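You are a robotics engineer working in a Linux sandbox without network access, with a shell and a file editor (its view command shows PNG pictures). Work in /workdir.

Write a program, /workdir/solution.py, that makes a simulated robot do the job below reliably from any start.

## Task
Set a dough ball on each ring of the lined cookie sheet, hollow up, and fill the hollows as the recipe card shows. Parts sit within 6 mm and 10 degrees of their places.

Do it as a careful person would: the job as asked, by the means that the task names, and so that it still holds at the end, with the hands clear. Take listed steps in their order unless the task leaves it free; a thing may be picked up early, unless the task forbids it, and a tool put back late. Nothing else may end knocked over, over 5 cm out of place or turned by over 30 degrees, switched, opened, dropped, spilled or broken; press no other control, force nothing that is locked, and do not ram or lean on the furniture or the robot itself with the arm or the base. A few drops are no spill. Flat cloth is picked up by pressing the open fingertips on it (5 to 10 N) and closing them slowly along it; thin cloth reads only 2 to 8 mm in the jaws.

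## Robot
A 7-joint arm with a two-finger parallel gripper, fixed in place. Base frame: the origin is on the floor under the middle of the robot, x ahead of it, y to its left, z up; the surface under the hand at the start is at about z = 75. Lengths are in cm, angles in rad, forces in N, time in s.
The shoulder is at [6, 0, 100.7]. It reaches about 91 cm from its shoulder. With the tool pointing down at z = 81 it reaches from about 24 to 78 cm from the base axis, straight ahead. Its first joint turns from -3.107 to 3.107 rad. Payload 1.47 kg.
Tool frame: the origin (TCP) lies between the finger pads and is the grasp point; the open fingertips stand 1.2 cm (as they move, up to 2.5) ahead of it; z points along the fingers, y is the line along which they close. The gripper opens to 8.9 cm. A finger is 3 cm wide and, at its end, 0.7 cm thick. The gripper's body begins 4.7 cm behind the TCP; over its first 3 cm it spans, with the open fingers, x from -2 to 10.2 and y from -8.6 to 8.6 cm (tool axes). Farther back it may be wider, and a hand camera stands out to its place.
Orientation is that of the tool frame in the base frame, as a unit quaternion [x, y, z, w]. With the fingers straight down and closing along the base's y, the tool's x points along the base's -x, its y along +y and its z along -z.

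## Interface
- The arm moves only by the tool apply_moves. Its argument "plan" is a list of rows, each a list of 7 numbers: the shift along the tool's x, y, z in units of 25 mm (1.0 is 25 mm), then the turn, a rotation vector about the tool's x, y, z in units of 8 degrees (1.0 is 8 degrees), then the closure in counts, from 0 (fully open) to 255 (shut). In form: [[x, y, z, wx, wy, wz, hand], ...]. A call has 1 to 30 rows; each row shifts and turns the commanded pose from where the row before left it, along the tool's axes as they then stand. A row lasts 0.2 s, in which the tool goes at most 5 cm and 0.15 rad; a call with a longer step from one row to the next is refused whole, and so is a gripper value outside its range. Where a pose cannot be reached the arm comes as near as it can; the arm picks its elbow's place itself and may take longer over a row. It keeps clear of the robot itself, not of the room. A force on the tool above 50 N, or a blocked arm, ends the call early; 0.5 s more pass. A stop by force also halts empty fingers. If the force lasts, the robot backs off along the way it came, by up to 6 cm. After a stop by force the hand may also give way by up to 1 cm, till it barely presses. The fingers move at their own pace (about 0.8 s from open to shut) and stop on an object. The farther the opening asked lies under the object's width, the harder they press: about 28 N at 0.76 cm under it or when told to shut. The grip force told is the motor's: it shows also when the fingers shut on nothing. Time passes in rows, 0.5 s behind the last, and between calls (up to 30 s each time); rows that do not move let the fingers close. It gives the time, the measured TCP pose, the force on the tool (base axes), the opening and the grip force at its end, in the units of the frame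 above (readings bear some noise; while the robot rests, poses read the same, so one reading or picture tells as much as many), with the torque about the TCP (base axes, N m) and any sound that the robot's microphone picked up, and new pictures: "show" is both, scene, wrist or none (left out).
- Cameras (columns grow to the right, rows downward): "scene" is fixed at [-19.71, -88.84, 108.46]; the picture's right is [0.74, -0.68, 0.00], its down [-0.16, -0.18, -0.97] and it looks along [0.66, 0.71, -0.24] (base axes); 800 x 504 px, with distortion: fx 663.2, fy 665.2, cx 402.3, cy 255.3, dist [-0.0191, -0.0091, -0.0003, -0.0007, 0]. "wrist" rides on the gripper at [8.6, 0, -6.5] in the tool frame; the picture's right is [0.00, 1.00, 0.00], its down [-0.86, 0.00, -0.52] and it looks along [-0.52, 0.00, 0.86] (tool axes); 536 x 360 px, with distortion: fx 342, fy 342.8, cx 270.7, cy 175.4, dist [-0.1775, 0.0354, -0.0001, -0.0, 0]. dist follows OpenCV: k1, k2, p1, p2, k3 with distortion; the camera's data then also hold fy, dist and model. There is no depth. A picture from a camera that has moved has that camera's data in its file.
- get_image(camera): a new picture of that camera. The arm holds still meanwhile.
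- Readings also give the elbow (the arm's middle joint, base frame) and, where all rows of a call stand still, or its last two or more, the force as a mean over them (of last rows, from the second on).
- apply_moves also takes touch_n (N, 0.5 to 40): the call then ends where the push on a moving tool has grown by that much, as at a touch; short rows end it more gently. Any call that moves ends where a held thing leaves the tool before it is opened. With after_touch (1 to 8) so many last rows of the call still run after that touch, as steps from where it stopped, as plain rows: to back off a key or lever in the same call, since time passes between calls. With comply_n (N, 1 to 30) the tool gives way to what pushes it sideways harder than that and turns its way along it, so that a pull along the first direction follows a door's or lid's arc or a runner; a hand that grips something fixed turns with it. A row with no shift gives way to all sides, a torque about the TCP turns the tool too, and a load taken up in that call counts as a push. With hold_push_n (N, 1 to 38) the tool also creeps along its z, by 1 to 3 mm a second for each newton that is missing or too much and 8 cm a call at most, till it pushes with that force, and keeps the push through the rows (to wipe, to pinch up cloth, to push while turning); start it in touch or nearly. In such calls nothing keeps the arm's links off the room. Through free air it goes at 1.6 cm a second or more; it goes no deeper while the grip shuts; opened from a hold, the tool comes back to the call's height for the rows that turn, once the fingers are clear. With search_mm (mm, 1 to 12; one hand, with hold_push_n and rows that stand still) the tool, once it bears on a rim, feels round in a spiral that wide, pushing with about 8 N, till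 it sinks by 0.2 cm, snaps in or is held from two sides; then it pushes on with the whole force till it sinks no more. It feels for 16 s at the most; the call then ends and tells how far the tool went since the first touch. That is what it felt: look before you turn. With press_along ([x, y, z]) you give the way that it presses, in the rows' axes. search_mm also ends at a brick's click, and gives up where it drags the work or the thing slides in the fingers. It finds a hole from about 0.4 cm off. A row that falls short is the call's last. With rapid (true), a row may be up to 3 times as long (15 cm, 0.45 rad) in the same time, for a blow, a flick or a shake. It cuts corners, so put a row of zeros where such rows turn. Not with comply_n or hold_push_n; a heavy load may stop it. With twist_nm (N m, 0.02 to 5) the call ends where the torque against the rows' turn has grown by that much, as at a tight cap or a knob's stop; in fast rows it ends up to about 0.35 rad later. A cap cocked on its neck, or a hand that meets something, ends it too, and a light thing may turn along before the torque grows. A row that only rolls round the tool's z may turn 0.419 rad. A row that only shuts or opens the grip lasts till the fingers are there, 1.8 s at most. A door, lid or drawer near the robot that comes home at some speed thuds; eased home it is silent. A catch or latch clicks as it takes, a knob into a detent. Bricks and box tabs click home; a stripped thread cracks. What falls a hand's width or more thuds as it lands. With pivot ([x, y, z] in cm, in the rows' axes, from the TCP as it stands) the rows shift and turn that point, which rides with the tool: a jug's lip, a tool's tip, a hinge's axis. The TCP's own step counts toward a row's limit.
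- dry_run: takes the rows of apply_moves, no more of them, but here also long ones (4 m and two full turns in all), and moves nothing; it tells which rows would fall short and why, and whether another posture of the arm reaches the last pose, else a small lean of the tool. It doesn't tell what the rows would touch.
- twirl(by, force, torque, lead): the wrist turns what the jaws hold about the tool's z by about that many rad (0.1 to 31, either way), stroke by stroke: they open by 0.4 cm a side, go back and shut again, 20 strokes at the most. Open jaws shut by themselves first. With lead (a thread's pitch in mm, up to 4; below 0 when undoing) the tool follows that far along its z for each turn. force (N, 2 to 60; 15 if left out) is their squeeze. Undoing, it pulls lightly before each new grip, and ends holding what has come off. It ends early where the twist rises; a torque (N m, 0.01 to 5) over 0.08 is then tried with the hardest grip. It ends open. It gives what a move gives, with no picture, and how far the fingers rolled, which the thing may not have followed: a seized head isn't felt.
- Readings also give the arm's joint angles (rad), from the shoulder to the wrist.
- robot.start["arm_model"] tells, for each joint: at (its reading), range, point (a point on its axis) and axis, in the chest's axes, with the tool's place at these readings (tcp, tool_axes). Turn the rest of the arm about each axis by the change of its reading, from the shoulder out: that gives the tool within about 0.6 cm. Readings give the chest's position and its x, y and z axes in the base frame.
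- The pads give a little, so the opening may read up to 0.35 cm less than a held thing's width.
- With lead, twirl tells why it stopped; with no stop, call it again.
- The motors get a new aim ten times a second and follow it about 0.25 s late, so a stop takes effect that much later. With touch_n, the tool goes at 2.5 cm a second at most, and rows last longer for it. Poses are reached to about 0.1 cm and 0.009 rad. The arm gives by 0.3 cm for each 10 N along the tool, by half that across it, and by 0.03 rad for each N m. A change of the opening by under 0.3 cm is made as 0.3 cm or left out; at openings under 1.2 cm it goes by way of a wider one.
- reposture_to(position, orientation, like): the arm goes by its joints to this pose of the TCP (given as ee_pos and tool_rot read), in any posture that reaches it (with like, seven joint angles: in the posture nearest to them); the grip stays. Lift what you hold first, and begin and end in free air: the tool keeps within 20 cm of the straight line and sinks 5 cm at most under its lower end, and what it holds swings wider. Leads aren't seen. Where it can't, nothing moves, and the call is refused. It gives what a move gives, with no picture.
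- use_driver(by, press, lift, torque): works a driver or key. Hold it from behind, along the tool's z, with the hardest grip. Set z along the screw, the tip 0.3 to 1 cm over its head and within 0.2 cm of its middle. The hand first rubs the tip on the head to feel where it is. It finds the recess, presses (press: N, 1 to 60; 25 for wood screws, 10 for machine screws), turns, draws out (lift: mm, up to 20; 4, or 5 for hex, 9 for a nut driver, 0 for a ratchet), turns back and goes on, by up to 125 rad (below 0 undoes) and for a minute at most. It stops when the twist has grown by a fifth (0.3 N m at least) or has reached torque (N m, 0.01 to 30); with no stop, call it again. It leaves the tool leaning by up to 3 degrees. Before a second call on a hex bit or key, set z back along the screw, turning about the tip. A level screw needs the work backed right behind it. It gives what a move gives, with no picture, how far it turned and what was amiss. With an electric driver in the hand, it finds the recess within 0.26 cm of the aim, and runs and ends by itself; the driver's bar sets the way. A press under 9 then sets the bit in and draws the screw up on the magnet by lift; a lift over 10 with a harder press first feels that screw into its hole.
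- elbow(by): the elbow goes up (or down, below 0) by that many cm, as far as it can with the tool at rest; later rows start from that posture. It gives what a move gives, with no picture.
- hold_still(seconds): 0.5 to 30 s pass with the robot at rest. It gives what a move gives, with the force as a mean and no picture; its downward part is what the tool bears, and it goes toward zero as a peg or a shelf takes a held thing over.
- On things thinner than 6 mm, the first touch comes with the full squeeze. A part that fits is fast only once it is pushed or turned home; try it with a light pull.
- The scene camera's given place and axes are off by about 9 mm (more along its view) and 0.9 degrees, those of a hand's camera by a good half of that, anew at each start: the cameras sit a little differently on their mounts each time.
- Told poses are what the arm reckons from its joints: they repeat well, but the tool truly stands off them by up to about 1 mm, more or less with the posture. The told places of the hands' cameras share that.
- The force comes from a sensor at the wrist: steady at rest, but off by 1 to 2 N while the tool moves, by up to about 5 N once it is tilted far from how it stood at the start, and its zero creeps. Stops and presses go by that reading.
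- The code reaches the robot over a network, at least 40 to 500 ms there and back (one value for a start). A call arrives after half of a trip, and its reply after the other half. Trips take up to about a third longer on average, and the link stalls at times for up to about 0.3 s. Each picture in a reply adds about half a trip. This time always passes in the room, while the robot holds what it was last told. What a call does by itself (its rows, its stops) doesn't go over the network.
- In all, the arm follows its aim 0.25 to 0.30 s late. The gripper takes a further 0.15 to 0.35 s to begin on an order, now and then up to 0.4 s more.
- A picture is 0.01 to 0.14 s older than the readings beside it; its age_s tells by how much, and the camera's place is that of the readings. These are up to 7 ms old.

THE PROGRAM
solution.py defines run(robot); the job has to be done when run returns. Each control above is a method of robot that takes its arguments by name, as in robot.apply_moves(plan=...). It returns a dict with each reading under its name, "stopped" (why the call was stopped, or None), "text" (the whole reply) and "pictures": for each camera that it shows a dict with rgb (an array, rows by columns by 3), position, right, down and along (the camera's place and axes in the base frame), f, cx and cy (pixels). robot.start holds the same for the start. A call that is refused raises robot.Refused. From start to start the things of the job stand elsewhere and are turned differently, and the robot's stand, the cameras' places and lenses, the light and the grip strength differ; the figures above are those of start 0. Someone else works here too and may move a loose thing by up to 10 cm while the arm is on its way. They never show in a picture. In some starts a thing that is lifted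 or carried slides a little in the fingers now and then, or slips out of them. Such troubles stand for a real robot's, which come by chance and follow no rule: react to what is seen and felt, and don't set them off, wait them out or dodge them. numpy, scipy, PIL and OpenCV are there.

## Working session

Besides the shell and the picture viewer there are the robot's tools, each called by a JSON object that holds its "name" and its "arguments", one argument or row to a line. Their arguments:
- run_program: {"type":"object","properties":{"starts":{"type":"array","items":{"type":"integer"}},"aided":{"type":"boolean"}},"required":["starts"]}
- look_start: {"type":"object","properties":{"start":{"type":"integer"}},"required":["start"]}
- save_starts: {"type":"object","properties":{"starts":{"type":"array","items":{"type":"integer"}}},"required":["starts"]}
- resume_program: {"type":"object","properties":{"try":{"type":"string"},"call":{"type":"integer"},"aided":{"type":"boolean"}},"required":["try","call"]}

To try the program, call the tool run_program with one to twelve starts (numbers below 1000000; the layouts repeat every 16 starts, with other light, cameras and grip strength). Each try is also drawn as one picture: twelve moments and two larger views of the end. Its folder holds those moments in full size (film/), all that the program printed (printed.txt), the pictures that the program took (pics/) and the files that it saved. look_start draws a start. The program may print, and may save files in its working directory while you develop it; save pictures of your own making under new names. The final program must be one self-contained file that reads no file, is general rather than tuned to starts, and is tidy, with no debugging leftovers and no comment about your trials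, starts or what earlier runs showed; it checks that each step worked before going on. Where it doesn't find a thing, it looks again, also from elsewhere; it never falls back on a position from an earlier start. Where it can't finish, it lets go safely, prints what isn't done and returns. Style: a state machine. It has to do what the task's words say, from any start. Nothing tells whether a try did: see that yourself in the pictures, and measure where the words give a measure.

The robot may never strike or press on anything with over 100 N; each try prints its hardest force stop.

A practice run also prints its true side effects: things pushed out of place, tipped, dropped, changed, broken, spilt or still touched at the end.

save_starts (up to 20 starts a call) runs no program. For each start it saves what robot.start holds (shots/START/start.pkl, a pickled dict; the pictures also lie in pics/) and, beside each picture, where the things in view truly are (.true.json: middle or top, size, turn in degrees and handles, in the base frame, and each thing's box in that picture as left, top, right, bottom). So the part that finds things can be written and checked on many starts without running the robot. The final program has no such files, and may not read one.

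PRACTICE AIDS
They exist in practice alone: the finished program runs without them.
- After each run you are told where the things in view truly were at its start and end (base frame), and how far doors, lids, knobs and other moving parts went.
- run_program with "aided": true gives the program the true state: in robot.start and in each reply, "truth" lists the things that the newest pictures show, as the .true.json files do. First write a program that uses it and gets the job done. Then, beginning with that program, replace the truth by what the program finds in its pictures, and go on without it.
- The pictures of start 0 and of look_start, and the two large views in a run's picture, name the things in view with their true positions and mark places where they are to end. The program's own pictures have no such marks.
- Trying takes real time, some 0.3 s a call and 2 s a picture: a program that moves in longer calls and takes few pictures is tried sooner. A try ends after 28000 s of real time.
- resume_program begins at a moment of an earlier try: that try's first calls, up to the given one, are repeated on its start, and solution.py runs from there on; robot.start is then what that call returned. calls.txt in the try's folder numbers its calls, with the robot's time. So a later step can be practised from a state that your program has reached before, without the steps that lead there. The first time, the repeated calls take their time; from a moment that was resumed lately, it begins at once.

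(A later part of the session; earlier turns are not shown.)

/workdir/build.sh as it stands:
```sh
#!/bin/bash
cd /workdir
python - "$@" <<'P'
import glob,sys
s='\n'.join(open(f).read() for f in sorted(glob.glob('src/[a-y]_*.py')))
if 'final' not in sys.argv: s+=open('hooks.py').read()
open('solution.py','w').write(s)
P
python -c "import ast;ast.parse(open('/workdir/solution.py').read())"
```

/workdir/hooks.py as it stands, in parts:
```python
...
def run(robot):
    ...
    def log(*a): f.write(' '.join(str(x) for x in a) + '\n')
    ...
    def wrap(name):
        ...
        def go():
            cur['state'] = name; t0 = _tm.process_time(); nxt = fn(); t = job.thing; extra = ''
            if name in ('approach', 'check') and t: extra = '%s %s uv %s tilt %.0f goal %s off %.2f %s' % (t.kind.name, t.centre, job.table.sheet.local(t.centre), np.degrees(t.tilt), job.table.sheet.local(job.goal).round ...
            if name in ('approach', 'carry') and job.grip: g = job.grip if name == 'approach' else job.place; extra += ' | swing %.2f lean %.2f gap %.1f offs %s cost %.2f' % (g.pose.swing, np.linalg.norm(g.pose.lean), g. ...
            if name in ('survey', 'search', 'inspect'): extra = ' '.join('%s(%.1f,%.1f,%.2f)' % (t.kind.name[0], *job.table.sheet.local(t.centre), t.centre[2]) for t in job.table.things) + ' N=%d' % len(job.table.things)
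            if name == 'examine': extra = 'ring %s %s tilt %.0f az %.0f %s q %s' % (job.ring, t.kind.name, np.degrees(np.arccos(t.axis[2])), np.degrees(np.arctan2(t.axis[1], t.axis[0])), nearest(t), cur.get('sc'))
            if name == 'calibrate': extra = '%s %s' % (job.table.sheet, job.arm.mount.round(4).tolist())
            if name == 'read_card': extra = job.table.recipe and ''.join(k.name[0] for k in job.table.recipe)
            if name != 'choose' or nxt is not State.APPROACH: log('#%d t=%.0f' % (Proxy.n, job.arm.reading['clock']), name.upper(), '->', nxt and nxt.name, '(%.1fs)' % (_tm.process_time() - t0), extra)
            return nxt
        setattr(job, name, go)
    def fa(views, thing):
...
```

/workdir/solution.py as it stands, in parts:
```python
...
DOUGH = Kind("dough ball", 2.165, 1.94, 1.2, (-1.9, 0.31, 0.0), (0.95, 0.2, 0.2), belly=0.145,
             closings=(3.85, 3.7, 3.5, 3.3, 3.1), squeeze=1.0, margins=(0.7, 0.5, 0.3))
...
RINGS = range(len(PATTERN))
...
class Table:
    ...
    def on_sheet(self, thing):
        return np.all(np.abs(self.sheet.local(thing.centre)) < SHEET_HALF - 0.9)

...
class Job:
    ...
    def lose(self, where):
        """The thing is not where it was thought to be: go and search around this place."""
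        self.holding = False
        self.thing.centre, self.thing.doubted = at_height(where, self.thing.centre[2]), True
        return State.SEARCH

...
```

```bash
cd /workdir && cp hooks_inject.py hooks.py && ./build.sh && cp hooks_plain.py hooks.py && tail -5 solution.py && cat summ.py | head -40 && cat evalt.py && cat ends.py
```

```text
        log(_tb.format_exc()); raise
    finally:
        log('elbow', min(EL), 'squeeze', SQ)
        log('visits', {k.name: v for k, v in job.visits.items()})
        _pk.dump(dict(log=LOG), open('log.pkl', 'wb'))
import sys,glob,re
for r in sorted(glob.glob('runs/%s_*'%sys.argv[1])):
    L=open(r+'/dbg.txt').read().splitlines()
    print('==',r,L[-2],' '.join(re.findall(r'(?:SURVEY|GRASP|SEARCH|INSPECT|RECOVER).: \d+',L[-1])).replace("': ",':'))
    for i,l in enumerate(L):
        odd=('left the tool' in l and 'apply 1 ' not in l) or re.search(r'-> (SEARCH|RECOVER|FIND_SHEET)|APPROACH -> (APPROACH|CHOOSE)|CARRY -> CARRY|CHOOSE -> SURVEY|Error|GRASP -> CHOOSE',l)
        m=re.search(r'CHECK.*off (\S+)',l)
        if odd or (m and float(m.group(1))>.3): print('  ',l.strip()[:int(sys.argv[2]) if len(sys.argv)>2 else 170])
        if re.search(r' (SURVEY|SEARCH|INSPECT) ->',l):
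            ks=re.findall(r'([dhcw])\(',l); 
            c=[ks.count(k) for k in 'dhcw']
            if c!=[10,4,2,4]: print('  ',l[:32],'counts',c)
import sys
exec(open('dev.py').read())
for r in runs('runs/%s_*'%sys.argv[1]):
    L=load(r)['log']; T={}
    ins=[d for d in L if d['tag']=='inspect'][-5:]
    tr=[t for d in ins for t in (d['truth'] or [])]
    sh=[t for t in tr if 'sheet' in t['name']]
    if not sh: print(r,'no truth'); continue
    sh=sh[0]; f=L[-1]['info']['sheet'][1]
    f0=np.radians(sh['turn']+90) if 'turn' in sh else f
    f0=f+wrapped(2*(f0-f))/2
    S=Sheet(at_height(sh['centre'],LINER_Z),f0); out=[];pat=''
    for ring in S.rings:
        b=min((t for t in tr if 'dough' in t['name']),key=lambda t:apart(t['centre'],ring))
        out.append((apart(b['centre'],ring),b['tilt']))
    fo=[(apart(t['centre'],S.rings).min(),t['tilt']) for t in tr if t['name'].split()[0] in('hazelnut','candied','white')]
    print(r,'ball off,tilt',np.max(out,0).round(2),'fill off,tilt',np.max(fo,0).round(2),'seen',''.join(sorted((( 'dhcw'[('dough ball','hazelnut','cherry','white drop').index(n)]) for n,c in L[-1]['info']['things']))))
import sys
exec(open('dev.py').read())
ims=[]
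for r in runs('runs/%s_*'%sys.argv[1]):
    L=logviews(r); ins=[d for d in L if d['tag']=='inspect'][-5:]
    if not ins: continue
    S=Sheet(*L[-1]['info']['sheet']); v=ins[0]['v']
    u,n=np.meshgrid(np.arange(-15,15,.1),np.arange(10,-10,-.1)); P=S.point(np.stack([u,n],-1)); P[...,2]=78
    im=np.ascontiguousarray(sample(bgr(v),v.project(P))); cv2.putText(im,r[5:],(2,12),0,.4,(0,255,255),1); ims.append(im)
while len(ims)%4: ims.append(ims[0]*0)
cv2.imwrite('v.png',np.vstack([np.hstack(ims[i:i+4]) for i in range(0,len(ims),4)]))
```

{"name": "run_program", "arguments": {
  "starts": [12,28],
  "aided": true
}}

```text
start 12: the program ran to its end; ended at 1786 s after 910 calls; force stops 0; side effects: none; picture: runs/032_start12/film.png
truly, at the start (base frame, cm): lined cookie sheet middle [52.7, 25.9, 75.7], turned -45.0 degrees; thumbprint dough ball middle [17.1, 51.6, 77.2], turned -45.0 degrees; thumbprint dough ball middle [22.0, 46.7, 77.2], turned 2.0 degrees; thumbprint dough ball middle [25.5, 40.5, 77.2], turned -42.0 degrees; thumbprint dough ball middle [22.0, 56.5, 77.2], turned 96.0 degrees; thumbprint dough ball middle [28.4, 34.6, 76.8], turned 56.0 degrees; thumbprint dough ball middle [26.9, 51.6, 77.2], turned -170.0 degrees; thumbprint dough ball middle [31.8, 46.7, 77.2], turned -123.0 degrees; thumbprint dough ball middle [26.8, 61.4, 77.2], turned 33.0 degrees; thumbprint dough ball middle [36.6, 41.8, 77.2], turned -29.0 degrees; thumbprint dough ball middle [38.7, 55.1, 76.9], turned -93.0 degrees; hazelnut middle [77.4, 11.0, 75.8], turned 127.0 degrees; candied cherry middle [79.7, -4.7, 75.8], turned 158.0 degrees; white chocolate drop middle [74.6, 14.7, 75.8], turned -174.0 degrees; white chocolate drop middle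 [61.4, 7.1, 76.6], turned 160.0 degrees; hazelnut middle [58.7, 4.7, 76.6], turned -169.0 degrees
truly, at the end (base frame, cm): lined cookie sheet middle [52.7, 25.9, 75.7], turned -45.0 degrees; thumbprint dough ball middle [51.9, 35.9, 76.6], turned -76.0 degrees; thumbprint dough ball middle [50.0, 28.6, 76.6], turned 0.0 degrees; thumbprint dough ball middle [55.3, 23.4, 76.6], turned -44.0 degrees; thumbprint dough ball middle [44.8, 33.7, 76.6], turned 54.0 degrees; thumbprint dough ball middle [62.5, 25.4, 76.6], turned -6.0 degrees; thumbprint dough ball middle [57.1, 30.3, 76.6], turned 10.0 degrees; thumbprint dough ball middle [53.4, 16.1, 76.6], turned -80.0 degrees; thumbprint dough ball middle [42.8, 26.5, 76.6], turned 13.0 degrees; thumbprint dough ball middle [60.5, 18.2, 76.6], turned -4.0 degrees; thumbprint dough ball middle [48.2, 21.4, 76.6], turned 110.0 degrees; hazelnut middle [51.9, 35.7, 78.0], turned 153.0 degrees; candied cherry middle [57.0, 30.3, 78.0], turned 109.0 degrees; white chocolate drop middle [42.9, 26.5, 78.0], turned 12.0 degrees; white chocolate drop middle [44.7, 33.7, 78.0], turned 164.0 degrees; hazelnut middle [55.4, 23.4, 78.0], turned -167.0 degrees

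start 28: the program ran to its end; ended at 1916 s after 956 calls; force stops 0; side effects: none; picture: runs/032_start28/film.png
truly, at the start (base frame, cm): lined cookie sheet middle [52.7, 25.9, 75.7], turned -45.0 degrees; thumbprint dough ball middle [17.1, 51.6, 77.2], turned -45.0 degrees; thumbprint dough ball middle [22.0, 46.7, 77.2], turned 2.0 degrees; thumbprint dough ball middle [25.5, 40.5, 77.2], turned -42.0 degrees; thumbprint dough ball middle [22.0, 56.5, 77.2], turned 96.0 degrees; thumbprint dough ball middle [28.4, 34.6, 76.8], turned 56.0 degrees; thumbprint dough ball middle [26.9, 51.6, 77.2], turned -170.0 degrees; thumbprint dough ball middle [31.8, 46.7, 77.2], turned -123.0 degrees; thumbprint dough ball middle [26.8, 61.4, 77.2], turned 33.0 degrees; thumbprint dough ball middle [36.6, 41.8, 77.2], turned -29.0 degrees; thumbprint dough ball middle [38.7, 55.1, 76.9], turned -93.0 degrees; hazelnut middle [77.4, 11.0, 75.8], turned 127.0 degrees; candied cherry middle [79.7, -4.7, 75.8], turned 158.0 degrees; white chocolate drop middle [74.6, 14.7, 75.8], turned -174.0 degrees; white chocolate drop middle [61.4, 7.1, 76.6], turned 160.0 degrees; hazelnut middle [58.7, 4.7, 76.6], turned -169.0 degrees
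truly, at the end (base frame, cm): lined cookie sheet middle [52.7, 25.9, 75.7], turned -45.0 degrees; thumbprint dough ball middle [51.9, 35.6, 76.6], turned 133.0 degrees; thumbprint dough ball middle [50.0, 28.7, 76.6], turned 1.0 degrees; thumbprint dough ball middle [55.3, 23.4, 76.6], turned -43.0 degrees; thumbprint dough ball middle [44.5, 33.8, 76.6], turned 68.0 degrees; thumbprint dough ball middle [62.5, 25.4, 76.6], turned 17.0 degrees; thumbprint dough ball middle [57.1, 30.5, 76.6], turned 13.0 degrees; thumbprint dough ball middle [53.5, 16.2, 76.6], turned -138.0 degrees; thumbprint dough ball middle [43.0, 26.7, 76.6], turned -90.0 degrees; thumbprint dough ball middle [60.6, 18.2, 76.6], turned -5.0 degrees; thumbprint dough ball middle [48.2, 21.3, 76.6], turned 111.0 degrees; hazelnut middle [51.7, 35.6, 78.0], turned 153.0 degrees; candied cherry middle [57.2, 30.4, 78.0], turned 150.0 degrees; white chocolate drop middle [44.7, 33.9, 78.0], turned -134.0 degrees; white chocolate drop middle [62.4, 25.4, 78.0], turned 154.0 degrees; hazelnut middle [49.9, 28.6, 78.0], turned -170.0 degrees
```

```bash
cd /workdir && python summ.py 032 200; timeout 200 python evalt.py 032; grep -h INJECT runs/032_*/dbg.txt; cat runs/032_*/printed.txt
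```

```text
== runs/032_start12 elbow (108.3, 600, [0.412, 1.162, -0.562, 0.906, 0.571, 1.122, 2.459]) squeeze {'dough ball': 12.8, 'white drop': 13.6, 'hazelnut': 8.1, 'cherry': 7.7} SURVEY:1 GRASP:37 SEARCH:6 INSPECT:1 RECOVER:0
   #52 t=102 SURVEY -> CHOOSE (10.4 counts [10, 8, 2, 4]
   #84 t=164 CHECK -> CHOOSE (0.0s) dough ball [63.12 24.88 76.6 ] uv [8.16 6.66] tilt 0 goal [7.4 6.4] off 0.80 err [ 0.02 -0.02  0.  ] tilt 0
   #219 t=392 CARRY -> SEARCH (0.0s)  | swing -5.66 lean 0.00 gap 5.7 offs [0.   0.   1.75] cost 0.02
   #230 t=418 SEARCH -> CHOOSE (3.9 counts [10, 7, 2, 4]
   #250 t=451 CHECK -> CHOOSE (0.1s) dough ball [44.09 33.78 76.6 ] uv [-11.64  -0.39] tilt 0 goal [-11.1   0. ] off 0.66 err [-0.01 -0.12 -0.  ] tilt 0
   #272 t=490 GRASP -> SEARCH (0.0s)
   #282 t=508 SEARCH -> CHOOSE (2.3 counts [10, 7, 2, 4]
   #361 t=646 CARRY -> SEARCH (0.1s)  | swing -5.26 lean 0.00 gap 3.1 offs [0.   0.   2.04] cost 5.00
   #372 t=670 SEARCH -> CHOOSE (3.7 counts [10, 7, 2, 4]
   #434 t=783 CARRY -> SEARCH (0.1s)  | swing -5.26 lean 0.00 gap 3.1 offs [0.  0.  2.2] cost 5.02
   #445 t=807 SEARCH -> CHOOSE (5.6 counts [10, 7, 2, 4]
   #524 t=954 CARRY -> SEARCH (0.1s)  | swing -5.58 lean 0.00 gap 3.1 offs [0.   0.   2.04] cost 4.84
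   #535 t=978 SEARCH -> CHOOSE (5.3 counts [10, 7, 2, 4]
   #553 t=1020 APPROACH -> SEARCH (0.2s) white drop [56.15 17.39 76.2 ] uv [ 8.47 -3.57] tilt 0 goal [-7.4 -6.5] off 16.11 err [ 0.05 -0.11 -0.  ] tilt 92 | swing -3.58 lean 0.00 gap 3.1 offs [0.   0.   
   #564 t=1042 SEARCH -> CHOOSE (4. counts [10, 6, 2, 4]
   #691 t=1299 CHECK -> EXAMINE (0.1s) cherry [65.1   5.35 76.6 ] uv [23.3  -5.84] tilt 0 goal [23.1 -5.4] off 0.53 err [ 0.   -0.05 -0.  ] tilt 0
   #838 t=1628 CHECK -> EXAMINE (0.1s) white drop [65.21  5.64 76.6 ] uv [23.17 -5.55] tilt 0 goal [23.  -5.2] off 0.35 err [0.01 0.04 0.  ] tilt 0
   #909 t=1778 INSPECT -> CHOOSE (7 counts [10, 6, 2, 4]
== runs/032_start28 elbow (102.1, 876, [-1.22, 1.452, 1.162, 1.808, 0.126, 0.508, -1.869]) squeeze {'dough ball': 18.8, 'white drop': 16.5, 'hazelnut': 10.0, 'cherry': 9.8} SURVEY:1 GRASP:39 SEARCH:5 INSPECT:1 RECOVER:0
   #52 t=106 SURVEY -> CHOOSE (10.4 counts [10, 7, 2, 4]
   #85 t=171 CHECK -> CHOOSE (0.0s) dough ball [63.2  25.42 76.6 ] uv [7.86 7.07] tilt 0 goal [7.4 6.4] off 0.81 err [-0.   -0.08  0.  ] tilt 0
   #154 t=294 CHECK -> CHOOSE (0.1s) dough ball [48.24 22.16 76.6 ] uv [-0.51 -5.74] tilt 0 goal [-0.  -6.4] off 0.84 err [-0.06  0.06  0.  ] tilt 0
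   #218 t=404 CARRY -> SEARCH (0.0s)  | swing -5.66 lean 0.00 gap 5.7 offs [0.   0.   1.75] cost 0.02
   #229 t=430 SEARCH -> CHOOSE (3.2 counts [10, 7, 2, 4]
   #296 t=553 APPROACH -> SEARCH (0.1s) hazelnut [71.45  8.48 76.6 ] uv [25.62  0.79] tilt 0 goal [ 7.4 -6.4] off 19.60  | swing -5.26 lean 0.00 gap 3.0 offs [0.   0.   2.04] cost 0.00
   #307 t=577 SEARCH -> CHOOSE (3.1 counts [10, 7, 2, 4]
   #337 t=628 CARRY -> SEARCH (0.1s)  | swing -5.42 lean 0.00 gap 3.1 offs [0.   0.   2.04] cost 5.05
   #348 t=652 SEARCH -> CHOOSE (3.4 counts [10, 7, 2, 4]
   #410 t=766 CARRY -> SEARCH (0.1s)  | swing -5.17 lean 0.00 gap 3.1 offs [-0.35  0.    2.05] cost 4.99
   #421 t=790 SEARCH -> CHOOSE (5.6 counts [10, 7, 2, 4]
   #501 t=932 CARRY -> SEARCH (0.1s)  | swing -5.34 lean 0.00 gap 3.1 offs [0.   0.   2.04] cost 4.86
   #512 t=956 SEARCH -> CHOOSE (5.2 counts [10, 6, 2, 4]
   #655 t=1249 CHECK -> EXAMINE (0.1s) cherry [68.63  1.9  76.6 ] uv [28.23 -5.87] tilt 0 goal [28.1 -5.4] off 0.47 err [ 0.03  0.   -0.  ] tilt 0
   #955 t=1908 INSPECT -> CHOOSE (6 counts [10, 6, 2, 4]
runs/032_start12 ball off,tilt [0.24 0.  ] fill off,tilt [0.26 0.  ] seen ccddddddddddhhhhhhwwww
runs/032_start28 ball off,tilt [0.31 0.  ] fill off,tilt [0.23 0.  ] seen ccddddddddddhhhhhhwwww
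INJECT faint
INJECT drop dough ball [-14.93  -5.1 ]
INJECT drop white drop [18.53  0.08]
INJECT drop cherry [ 5.82 -0.5 ]
INJECT drop white drop [ 5.38 -0.84]
INJECT faint
INJECT drop dough ball [-14.96  -4.99]
INJECT drop white drop [19.99  7.21]
INJECT drop cherry [ 6.03 -0.34]
INJECT drop white drop [ 6.15 -4.61]
```

```bash
cd /workdir && grep -n -B6 -A4 -E "sq (1[0-9]|2[0-9])\." runs/032_start28/dbg.txt | cut -c1-190 | head -120
```

```text
121-     #169 apply 4 ee [48.1  21.33 80.87] F [0.0, -0.2, -0.1] gap 5.76 sq 0.1   
122-#169 t=318 SET_DOWN -> CHECK (0.0s) 
123-#171 t=319 CHECK -> CHOOSE (0.1s) dough ball [48.18 21.3  76.6 ] uv [ 0.05 -6.4 ] tilt 0 goal [-0.  -6.4] off 0.05 err [-0.02 -0.    0.  ] tilt 0
124-#173 t=323 APPROACH -> GRASP (0.1s) dough ball [26.92 51.47 77.2 ] uv [-36.27   0.19] tilt 0 goal [0.  6.4] off 36.80 err [ 0.02 -0.13  0.  ] tilt 0 | swing -3.10 lean 0.00 gap 5.7 offs 
125-     #174 apply 5 ee [26.99 51.56 82.17] F [0.2, -0.1, 0.1] gap 5.76 sq 0.1   
126-     #175 apply 17 ee [26.97 51.47 78.92] F [0.1, -0.2, 0.1] gap 5.76 sq 0.0   
127:     #176 apply 1 ee [27.02 51.47 78.9 ] F [0.0, -0.1, 0.1] gap 3.72 sq 18.8   
128-     #177 apply 1 ee [27.03 51.46 78.92] F [0.2, -0.3, 0.1] gap 3.96 sq 1.5  stopped in row 1: the held thing left the tool; the commanded pose is  
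129-     #178 apply 1 ee [27.03 51.47 78.92] F [0.2, -0.1, -0.1] gap 3.93 sq 1.1   
130-#178 t=333 GRASP -> CARRY (0.0s) 
131-     #179 apply 6 ee [27.04 51.52 82.31] F [0.3, -0.2, -0.6] gap 3.93 sq 1.6   
--
217-#276 t=522 SET_DOWN -> CHECK (0.0s) 
218-#278 t=524 CHECK -> CHOOSE (0.0s) dough ball [51.83 35.55 76.6 ] uv [-7.35  6.32] tilt 0 goal [-7.4  6.4] off 0.10 err [-0.07 -0.05  0.  ] tilt 0
219-#280 t=528 APPROACH -> GRASP (0.3s) white drop [67.83  5.93 76.59] uv [24.83 -3.56] tilt 0 goal [11.1 -0.1] off 14.14  | swing -5.18 lean 0.00 gap 3.1 offs [0.   0.   2.04] cost 0.00
220-     #281 apply 5 ee [67.87  5.99 81.72] F [0.5, -0.4, -0.4] gap 3.08 sq 0.1   
221-     #282 apply 16 ee [67.86  6.   78.57] F [0.3, -0.3, -0.1] gap 3.08 sq 0.1   
222-     #283 apply 1 ee [67.86  6.   78.57] F [0.3, -0.2, -0.1] gap 1.6 sq 9.9   
223:     #284 apply 1 ee [67.86  6.01 78.57] F [0.2, -0.4, -0.2] gap 1.6 sq 10.0   
224-#284 t=536 GRASP -> CARRY (0.0s) 
225-     #285 apply 7 ee [67.82  5.95 82.28] F [0.3, 0.1, -0.5] gap 1.6 sq 9.9   
226:     #286 apply 10 ee [60.52 18.02 82.36] F [0.3, -0.3, 0.0] gap 1.6 sq 10.2   
227-#287 t=541 CARRY -> SET_DOWN (0.1s)  | swing -5.42 lean 0.00 gap 3.1 offs [0.   0.   2.04] cost 4.93
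228:     #288 apply 1 ee [60.53 18.   82.34] F [0.5, -0.2, -0.3] gap 1.6 sq 10.2   
229-     #289 apply 4 ee [60.54 18.   81.22] F [0.2, -0.1, -0.3] gap 1.6 sq 9.8   
230:     #290 apply 10 ee [60.54 18.02 80.28] F [0.4, 0.2, -0.1] gap 1.6 sq 10.2   
231-     #291 apply 1 ee [60.53 18.   80.26] F [0.4, 0.1, -0.3] gap 3.12 sq 0.0   
232-     #292 apply 4 ee [60.53 18.02 82.71] F [0.5, 0.1, -0.5] gap 3.12 sq 0.0   
233-#292 t=549 SET_DOWN -> CHECK (0.0s) 
234-#294 t=550 CHECK -> CHOOSE (0.1s) white drop [60.48 17.87 78.  ] uv [11.22 -0.21] tilt 0 goal [11.1 -0.1] off 0.17 
--
326-     #410 apply 1 ee [56.7  21.42 82.35] F [0.2, 0.1, -0.1] gap 1.36 sq 0.0   
327-#410 t=766 CARRY -> SEARCH (0.1s)  | swing -5.17 lean 0.00 gap 3.1 offs [-0.35  0.    2.05] cost 4.99
328-#421 t=790 SEARCH -> CHOOSE (5.6s) d(-11.3,-0.1,76.60) w(35.3,-1.2,76.60) h(38.7,-1.2,75.80) h(28.1,6.7,75.80) d(-7.3,6.3,76.60) d(-7.4,-6.3,76.60) d(-0.0,6.4,76.60) d(7.4,6.5,76.60) d(-
329-#423 t=800 APPROACH -> GRASP (0.1s) dough ball [60.45 17.88 76.6 ] uv [11.19 -0.23] tilt 0 goal [-22.5   0.1] off 33.70 err [-0.15 -0.22  0.  ] tilt 0 | swing -4.62 lean 0.00 gap 5.7 off
330-     #424 apply 5 ee [60.45 17.86 81.46] F [0.5, -0.2, -0.2] gap 5.68 sq 0.0   
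331-     #425 apply 16 ee [60.43 17.94 78.34] F [0.7, -0.2, -0.1] gap 5.68 sq 0.0   
332:     #426 apply 1 ee [60.43 17.94 78.39] F [0.5, -0.2, 0.4] gap 3.8 sq 12.9   
333-     #427 apply 1 ee [60.44 17.94 78.27] F [0.5, -0.1, -0.1] gap 4.6 sq 1.8  stopped in row 1: the held thing left the tool; the commanded pose is  
334-     #428 apply 1 ee [60.44 17.94 78.3 ] F [0.5, -0.2, 0.0] gap 3.93 sq 2.2   
335-     #429 apply 1 ee [60.44 17.94 78.3 ] F [0.4, -0.3, 0.1] gap 3.93 sq 2.1   
336-#429 t=810 GRASP -> CARRY (0.0s) 
--
382-     #476 apply 1 ee [58.72  4.77 78.66] F [0.3, 0.0, -0.5] gap 1.6 sq 9.2   
383-     #477 apply 1 ee [58.72  4.74 78.66] F [0.0, 0.0, -0.2] gap 1.6 sq 9.5   
384-#477 t=892 GRASP -> CARRY (0.0s) 
385-     #478 apply 7 ee [58.73  4.73 82.31] F [0.2, 0.2, -0.2] gap 1.6 sq 9.1   
386-     #479 apply 15 ee [49.89 28.61 82.24] F [0.2, 0.0, -0.1] gap 1.6 sq 9.7   
387-#480 t=897 CARRY -> SET_DOWN (0.1s)  | swing -5.02 lean 0.00 gap 3.0 offs [0.   0.   2.04] cost 4.85
388:     #481 apply 1 ee [49.9  28.61 82.24] F [0.1, -0.1, 0.0] gap 1.6 sq 10.0   
389-     #482 apply 4 ee [49.93 28.6  81.3 ] F [0.1, 0.2, -0.2] gap 1.6 sq 9.5   
390-     #483 apply 10 ee [49.97 28.64 80.3 ] F [-0.4, -0.6, 2.4] gap 1.6 sq 9.3  stopped in row 10: the force on the tool changed by as much as was ask 
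391-     #484 apply 1 ee [49.96 28.64 80.28] F [0.1, -0.3, 0.0] gap 3.0 sq 0.0   
392-     #485 apply 4 ee [49.89 28.61 82.77] F [0.3, -0.1, -0.3] gap 3.0 sq 0.2   
393-#485 t=905 SET_DOWN -> CHECK (0.0s) 
394-#487 t=907 CHECK -> CHOOSE (0.1s) hazelnut [49.87 28.49 78.  ] uv [-3.79 -0.09] tilt 0 goal [-3.8  0. ] off 0.11 err [-0.03 -0.11  0.  ] tilt 0
395-#489 t=912 APPROACH -> GRASP (0.4s) white drop [76.92  0.28 76.59] uv [35.27 -1.22] tilt 0 goal [-7.4 -6.3] off 42.96  | swing -4.70 lean 0.08 gap 3.1 offs [0.   0.   2.04] cost 0.17
396-     #490 apply 6 ee [76.69  0.25 81.76] F [0.0, -0.3, -0.3] gap 3.08 sq 0.0   
397-     #491 apply 16 ee [76.78  0.23 78.66] F [0.0, -0.4, -0.3] gap 3.08 sq 0.0   
398:     #492 apply 1 ee [76.76  0.23 78.65] F [0.3, 0.0, 0.0] gap 1.6 sq 10.3   
399-     #493 apply 1 ee [76.76  0.23 78.65] F [0.2, 0.0, 0.1] gap 1.6 sq 9.9   
400-#493 t=920 GRASP -> CARRY (0.0s) 
401-     #494 apply 7 ee [76.77  0.25 82.28] F [0.0, 0.1, -0.6] gap 1.6 sq 9.7   
402-INJECT drop white drop [ 6.15 -4.61]
--
422-     #526 apply 4 ee [36.66 41.69 81.43] F [-0.2, 0.0, 0.0] gap 5.72 sq 0.0   
423-#526 t=990 SET_DOWN -> CHECK (0.0s) 
424-#528 t=991 CHECK -> CHOOSE (0.0s) dough ball [36.71 41.77 77.2 ] uv [-22.49   0.14] tilt 0 goal [-22.5   0.1] off 0.04 err [ 0.01 -0.13  0.  ] tilt 0
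425-#530 t=996 APPROACH -> GRASP (0.5s) white drop [53.78 19.56 76.2 ] uv [ 5.26 -3.71] tilt 0 goal [-7.4 -6.3] off 12.94  | swing -5.33 lean 0.00 gap 3.1 offs [-0.35  0.    2.04] cost 0.11
426-     #531 apply 5 ee [53.75 19.2  81.38] F [0.4, 0.3, 0.3] gap 3.12 sq 0.0   
427-     #532 apply 16 ee [53.73 19.24 78.18] F [0.1, -0.3, 0.1] gap 3.12 sq 0.1   
428:     #533 apply 1 ee [53.74 19.23 78.2 ] F [0.3, 0.0, 0.1] gap 1.92 sq 16.0   
429:     #534 apply 1 ee [53.74 19.24 78.2 ] F [0.2, 0.1, 0.1] gap 1.92 sq 15.8   
430-#534 t=1004 GRASP -> CARRY (0.0s) 
431:     #535 apply 7 ee [53.67 19.25 82.28] F [0.1, 0.0, -0.1] gap 1.92 sq 15.7   
432:     #536 apply 9 ee [42.86 26.27 82.22] F [0.0, 0.2, 0.2] gap 1.92 sq 16.5   
433-#537 t=1009 CARRY -> SET_DOWN (0.1s)  | swing -5.57 lean 0.00 gap 3.1 offs [-0.35  0.    2.04] cost 4.85
434:     #538 apply 1 ee [42.89 26.25 82.22] F [0.2, -0.3, 0.2] gap 1.92 sq 15.8   
435:     #539 apply 4 ee [42.8  26.25 81.28] F [0.1, -0.2, 0.0] gap 1.92 sq 15.9   
436:     #540 apply 10 ee [42.78 26.24 80.3 ] F [0.5, 0.1, 0.1] gap 1.92 sq 16.0   
437-     #541 apply 1 ee [42.87 26.25 80.31] F [0.1, -0.1, 0.0] gap 3.16 sq 0.0   
438-     #542 apply 4 ee [42.77 26.24 82.78] F [0.0, -0.2, -0.5] gap 3.16 sq 0.1   
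439-#542 t=1017 SET_DOWN -> CHECK (0.0s) 
440-#544 t=1018 CHECK -> CHOOSE (0.1s) white drop [42.98 26.57 78.  ] uv [-7.36 -6.29] tilt 0 goal [-7.4 -6.3] off 0.07 
--
470-     #574 apply 4 ee [51.81 35.56 82.85] F [0.1, 0.1, 0.0] gap 3.0 sq 0.1   
471-#574 t=1076 SET_DOWN -> CHECK (0.0s) 
472-#576 t=1077 CHECK -> CHOOSE (0.1s) hazelnut [51.59 35.51 78.  ] uv [-7.49  6.12] tilt 0 goal [-7.4  6.4] off 0.27 err [-0.11 -0.09  0.  ] tilt 0
473-#578 t=1083 APPROACH -> GRASP (2.4s) white drop [67.67 17.01 75.8 ] uv [16.94  4.21] tilt 0 goal [-11.2  -0.1] off 28.50 err [-0.03 -0.09 -0.  ] tilt 92 | swing -4.21 lean 0.00 gap 2.7 o
474-     #579 apply 5 ee [68.33 16.29 81.54] F [0.2, 0.0, 0.0] gap 2.72 sq 0.1   
475-     #580 apply 16 ee [68.34 16.28 78.31] F [0.1, -0.1, -0.2] gap 2.72 sq 0.0   
476:     #581 apply 1 ee [68.36 16.28 78.35] F [0.3, -0.2, -0.1] gap 1.68 sq 12.9   
477:     #582 apply 1 ee [68.36 16.28 78.35] F [0.2, -0.2, -0.1] gap 1.68 sq 12.6   
478-#582 t=1093 GRASP -> CARRY (0.0s) 
479:     #583 apply 7 ee [68.32 16.28 82.3 ] F [0.0, -0.3, -0.1] gap 1.68 sq 12.0   
480:     #584 apply 17 ee [45.24 32.99 82.25] F [0.4, -0.3, -0.2] gap 1.68 sq 12.5   
481-#585 t=1099 CARRY -> SET_DOWN (0.1s)  | swing -4.68 lean 0.00 gap 3.1 offs [-1.    0.    2.59] cost 0.00
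482:     #586 apply 1 ee [45.27 32.98 82.25] F [0.4, -0.2, -0.1] gap 1.68 sq 12.8   
483:     #587 apply 3 ee [45.25 32.98 81.64] F [-0.1, 0.2, -0.1] gap 1.68 sq 12.2   
484:     #588 apply 10 ee [45.3  33.02 80.57] F [0.1, -0.1, 0.0] gap 1.68 sq 12.2   
485-     #589 apply 1 ee [45.3  33.02 80.58] F [0.1, 0.0, -0.1] gap 3.2 sq 0.1   
486-     #590 apply 4 ee [45.26 32.99 83.1 ] F [0.3, -0.2, -0.3] gap 3.2 sq 0.0   
487-#590 t=1107 SET_DOWN -> CHECK (0.0s) 
488-#592 t=1108 CHECK -> CHOOSE (0.1s) white drop [44.57 33.8  78.  ] uv [-11.29  -0.02] tilt 0 goal [-11.2  -0.1] off 0.07 err [-0.13 -0.    0.  ] tilt 92
--
547-#720 t=1398 APPROACH -> GRASP (2.9s) white drop [44.68 33.8  78.  ] uv [-11.22   0.05] tilt 90 goal [28.  -5.3] off 39.57 err [-0.02 -0.   -0.  ] tilt 92 | swing -1.10 lean 0.00 gap 3.1 
548-     #721 apply 5 ee [44.7  33.85 83.55] F [0.1, 0.2, -0.3] gap 3.16 sq 0.2   
549-     #722 apply 17 ee [44.69 33.82 80.29] F [0.3, 0.0, -0.3] gap 3.16 sq 0.0   
550-     #723 apply 1 ee [44.69 33.83 80.31] F [0.3, -0.1, -0.2] gap 1.64 sq 9.8   
551-     #724 apply 1 ee [44.69 33.83 80.31] F [0.3, 0.0, 0.0] gap 1.64 sq 9.8   
552-#724 t=1408 GRASP -> CARRY (0.0s) 
553:     #725 apply 4 ee [44.68 33.86 82.26] F [0.3, -0.1, -0.1] gap 1.64 sq 10.7   
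554:     #726 apply 22 ee [68.75  2.32 82.19] F [-0.3, 0.2, -0.4] gap 1.64 sq 10.2   
555-#727 t=1414 CARRY -> SET_DOWN (0.1s)  | swing -0.38 lean 0.00 gap 3.1 offs [0.   0.   2.34] cost 0.00
556:     #728 apply 1 ee [68.83  2.4  82.19] F [-0.2, -0.2, -0.1] gap 1.64 sq 10.5   
557:     #729 apply 8 ee [68.82  2.39 79.85] F [-0.3, 0.1, -0.3] gap 1.64 sq 10.4   
558:     #730 apply 10 ee [68.84  2.4  78.91] F [0.1, 0.3, 1.0] gap 1.64 sq 10.5   
559-     #731 apply 1 ee [68.8   2.4  78.87] F [0.1, 0.0, -0.2] gap 3.16 sq 0.0   
560-     #732 apply 4 ee [68.81  2.44 81.38] F [-0.1, -0.1, -0.5] gap 3.16 sq 0.0   
561-#732 t=1422 SET_DOWN -> CHECK (0.0s) 
```

```bash
cd /workdir && python - <<'P'
s=open('hooks_plain.py').read()
s=s.replace("cur['state'] = name; t0 = _tm.process_time(); nxt = fn();", """cur['state'] = name; t0 = _tm.process_time()
            if name == 'choose':
                on = [b for b in map(job.table.ball_on, RINGS) if b]
                if len(on) == 3 and 'forgot' not in cur: cur['forgot'] = 1; job.table.things.remove(on[0]); log('INJECT forget')
            if name == 'carry':
                on = [b for b in map(job.table.ball_on, RINGS) if b]
                if len(on) == 6 and 'stack' not in cur and job.thing.kind is DOUGH and not job.table.on_sheet(job.thing): cur['stack'] = 1; job.goal = on[1].centre + (0.2, 0.1, 2.45); log('INJECT stack')
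            nxt = fn()
            if name == 'check' and cur.get('stack') == 1: cur['stack'] = 2; nxt = job.lose(job.thing.centre)
           """)
open('hooks_inject2.py','w').write(s)
P
cp hooks_inject2.py hooks.py && ./build.sh && cp hooks_plain.py hooks.py && grep -n -A14 "def go" solution.py | cut -c1-160
```

```text
1684:        def go():
1685-            cur['state'] = name; t0 = _tm.process_time()
1686-            if name == 'choose':
1687-                on = [b for b in map(job.table.ball_on, RINGS) if b]
1688-                if len(on) == 3 and 'forgot' not in cur: cur['forgot'] = 1; job.table.things.remove(on[0]); log('INJECT forget')
1689-            if name == 'carry':
1690-                on = [b for b in map(job.table.ball_on, RINGS) if b]
1691-                if len(on) == 6 and 'stack' not in cur and job.thing.kind is DOUGH and not job.table.on_sheet(job.thing): cur['stack'] = 1; job.goal = on[1
1692-            nxt = fn()
1693-            if name == 'check' and cur.get('stack') == 1: cur['stack'] = 2; nxt = job.lose(job.thing.centre)
1694-            t = job.thing; extra = ''
1695-            if name in ('approach', 'check') and t: extra = '%s %s uv %s tilt %.0f goal %s off %.2f %s' % (t.kind.name, t.centre, job.table.sheet.local(t.c
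1696-            if name in ('approach', 'carry') and job.grip: g = job.grip if name == 'approach' else job.place; extra += ' | swing %.2f lean %.2f gap %.1f of
1697-            if name in ('survey', 'search', 'inspect'): extra = ' '.join('%s(%.1f,%.1f,%.2f)' % (t.kind.name[0], *job.table.sheet.local(t.centre), t.centre
1698-            if name == 'examine': extra = 'ring %s %s tilt %.0f az %.0f %s q %s' % (job.ring, t.kind.name, np.degrees(np.arccos(t.axis[2])), np.degrees(np.
```

{"name": "run_program", "arguments": {
  "starts": [3,6],
  "aided": true
}}

```text
start 3: the program ran to its end; ended at 1091 s after 433 calls; force stops 0; side effects: none; picture: runs/033_start3/film.png
truly, at the start (base frame, cm): lined cookie sheet middle [48.1, 20.5, 75.7], turned -45.0 degrees; thumbprint dough ball middle [18.6, 59.5, 76.9], turned -124.0 degrees; thumbprint dough ball middle [7.2, 41.4, 76.8], turned 3.0 degrees; thumbprint dough ball middle [19.8, 34.8, 77.2], turned 49.0 degrees; thumbprint dough ball middle [11.9, 54.3, 76.6], turned 36.0 degrees; thumbprint dough ball middle [24.7, 29.9, 77.2], turned 143.0 degrees; thumbprint dough ball middle [14.2, 38.5, 77.2], turned -138.0 degrees; thumbprint dough ball middle [24.7, 39.6, 77.2], turned -123.0 degrees; thumbprint dough ball middle [18.6, 46.3, 77.2], turned -150.0 degrees; thumbprint dough ball middle [33.9, 35.5, 77.2], turned 64.0 degrees; thumbprint dough ball middle [31.4, 43.0, 77.2], turned 139.0 degrees; hazelnut middle [63.7, 10.0, 75.8], turned 73.0 degrees; candied cherry middle [75.2, 4.3, 75.8], turned -44.0 degrees; white chocolate drop middle [71.7, -18.6, 75.8], turned 19.0 degrees; white chocolate drop middle [63.6, -3.3, 76.6], turned -123.0 degrees; hazelnut middle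 [57.0, 2.9, 75.8], turned 144.0 degrees
truly, at the end (base frame, cm): lined cookie sheet middle [48.1, 20.5, 75.7], turned -45.0 degrees; thumbprint dough ball middle [38.3, 21.2, 76.6], turned 108.0 degrees; thumbprint dough ball middle [45.5, 23.1, 76.6], turned 17.0 degrees; thumbprint dough ball middle [52.6, 25.0, 76.6], turned 13.0 degrees; thumbprint dough ball middle [47.4, 30.3, 76.6], turned -62.0 degrees; thumbprint dough ball middle [57.8, 19.8, 76.6], turned 109.0 degrees; thumbprint dough ball middle [43.6, 16.0, 76.6], turned -169.0 degrees; thumbprint dough ball middle [50.7, 18.0, 76.6], turned -128.0 degrees; thumbprint dough ball middle [57.9, 19.8, 79.0], turned -163.0 degrees; thumbprint dough ball middle [55.9, 12.8, 76.6], turned 82.0 degrees; thumbprint dough ball middle [48.8, 10.8, 76.6], turned 126.0 degrees; hazelnut middle [63.7, 10.0, 75.8], turned 73.0 degrees; candied cherry middle [75.2, 4.3, 75.8], turned -44.0 degrees; white chocolate drop middle [71.7, -18.6, 75.8], turned 19.0 degrees; white chocolate drop middle [63.6, -3.3, 76.6], turned -123.0 degrees; hazelnut middle [57.0, 2.9, 75.8], turned 144.0 degrees
Not done: ring 1 lacks its hazelnut.
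Not done: ring 2 lacks its cherry.
Not done: ring 3 lacks its white drop.
Not done: ring 4 lacks its dough ball.
Not done: ring 5 lacks its hazelnut.
Not done: ring 6 lacks its hazelnut.
Not done: ring 7 lacks its white drop.
Not done: ring 8 lacks its white drop.
Not done: ring 9 lacks its cherry.
Not done: ring 10 lacks its hazelnut.

start 6: the program ran to its end; ended at 1890 s after 796 calls; force stops 0; side effects: none; picture: runs/033_start6/film.png
truly, at the start (base frame, cm): lined cookie sheet middle [44.3, -25.0, 75.7], turned -90.0 degrees; thumbprint dough ball middle [29.2, 21.9, 76.9], turned -160.0 degrees; thumbprint dough ball middle [33.7, 12.0, 77.2], turned -41.0 degrees; thumbprint dough ball middle [33.9, 5.1, 77.2], turned 6.0 degrees; thumbprint dough ball middle [40.3, 19.1, 77.2], turned 53.0 degrees; thumbprint dough ball middle [33.5, -4.2, 77.2], turned -165.0 degrees; thumbprint dough ball middle [40.5, 12.2, 77.2], turned 147.0 degrees; thumbprint dough ball middle [40.8, 5.3, 77.2], turned -166.0 degrees; thumbprint dough ball middle [47.1, 19.2, 77.2], turned 100.0 degrees; thumbprint dough ball middle [47.4, -3.9, 77.2], turned 70.0 degrees; thumbprint dough ball middle [48.1, 3.2, 77.2], turned -70.0 degrees; hazelnut middle [33.8, -51.7, 76.6], turned 136.0 degrees; candied cherry middle [35.7, -66.1, 75.8], turned -152.0 degrees; white chocolate drop middle [48.3, -65.2, 75.8], turned -22.0 degrees; white chocolate drop middle [41.5, -61.4, 76.6], turned 13.0 degrees; hazelnut middle [47.8, -51.5, 75.7], turned -64.0 degrees
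truly, at the end (base frame, cm): lined cookie sheet middle [44.3, -25.0, 75.7], turned -90.0 degrees; thumbprint dough ball middle [50.7, -17.5, 76.6], turned -11.0 degrees; thumbprint dough ball middle [44.4, -13.9, 76.6], turned 1.0 degrees; thumbprint dough ball middle [50.8, -25.0, 76.6], turned -25.0 degrees; thumbprint dough ball middle [44.4, -21.2, 76.6], turned 55.0 degrees; thumbprint dough ball middle [50.9, -32.4, 76.6], turned 164.0 degrees; thumbprint dough ball middle [37.9, -25.0, 76.6], turned 131.0 degrees; thumbprint dough ball middle [44.4, -28.7, 76.6], turned -163.0 degrees; thumbprint dough ball middle [37.8, -17.4, 76.6], turned 128.0 degrees; thumbprint dough ball middle [44.3, -36.2, 76.6], turned 90.0 degrees; thumbprint dough ball middle [37.9, -32.5, 76.6], turned -74.0 degrees; hazelnut middle [44.3, -28.8, 78.0], turned 139.0 degrees; candied cherry middle [50.6, -25.1, 78.0], turned 159.0 degrees; white chocolate drop middle [37.8, -17.3, 78.0], turned -21.0 degrees; white chocolate drop middle [50.8, -32.5, 78.0], turned 15.0 degrees; hazelnut middle [50.9, -17.7, 78.0], turned 3.0 degrees
```

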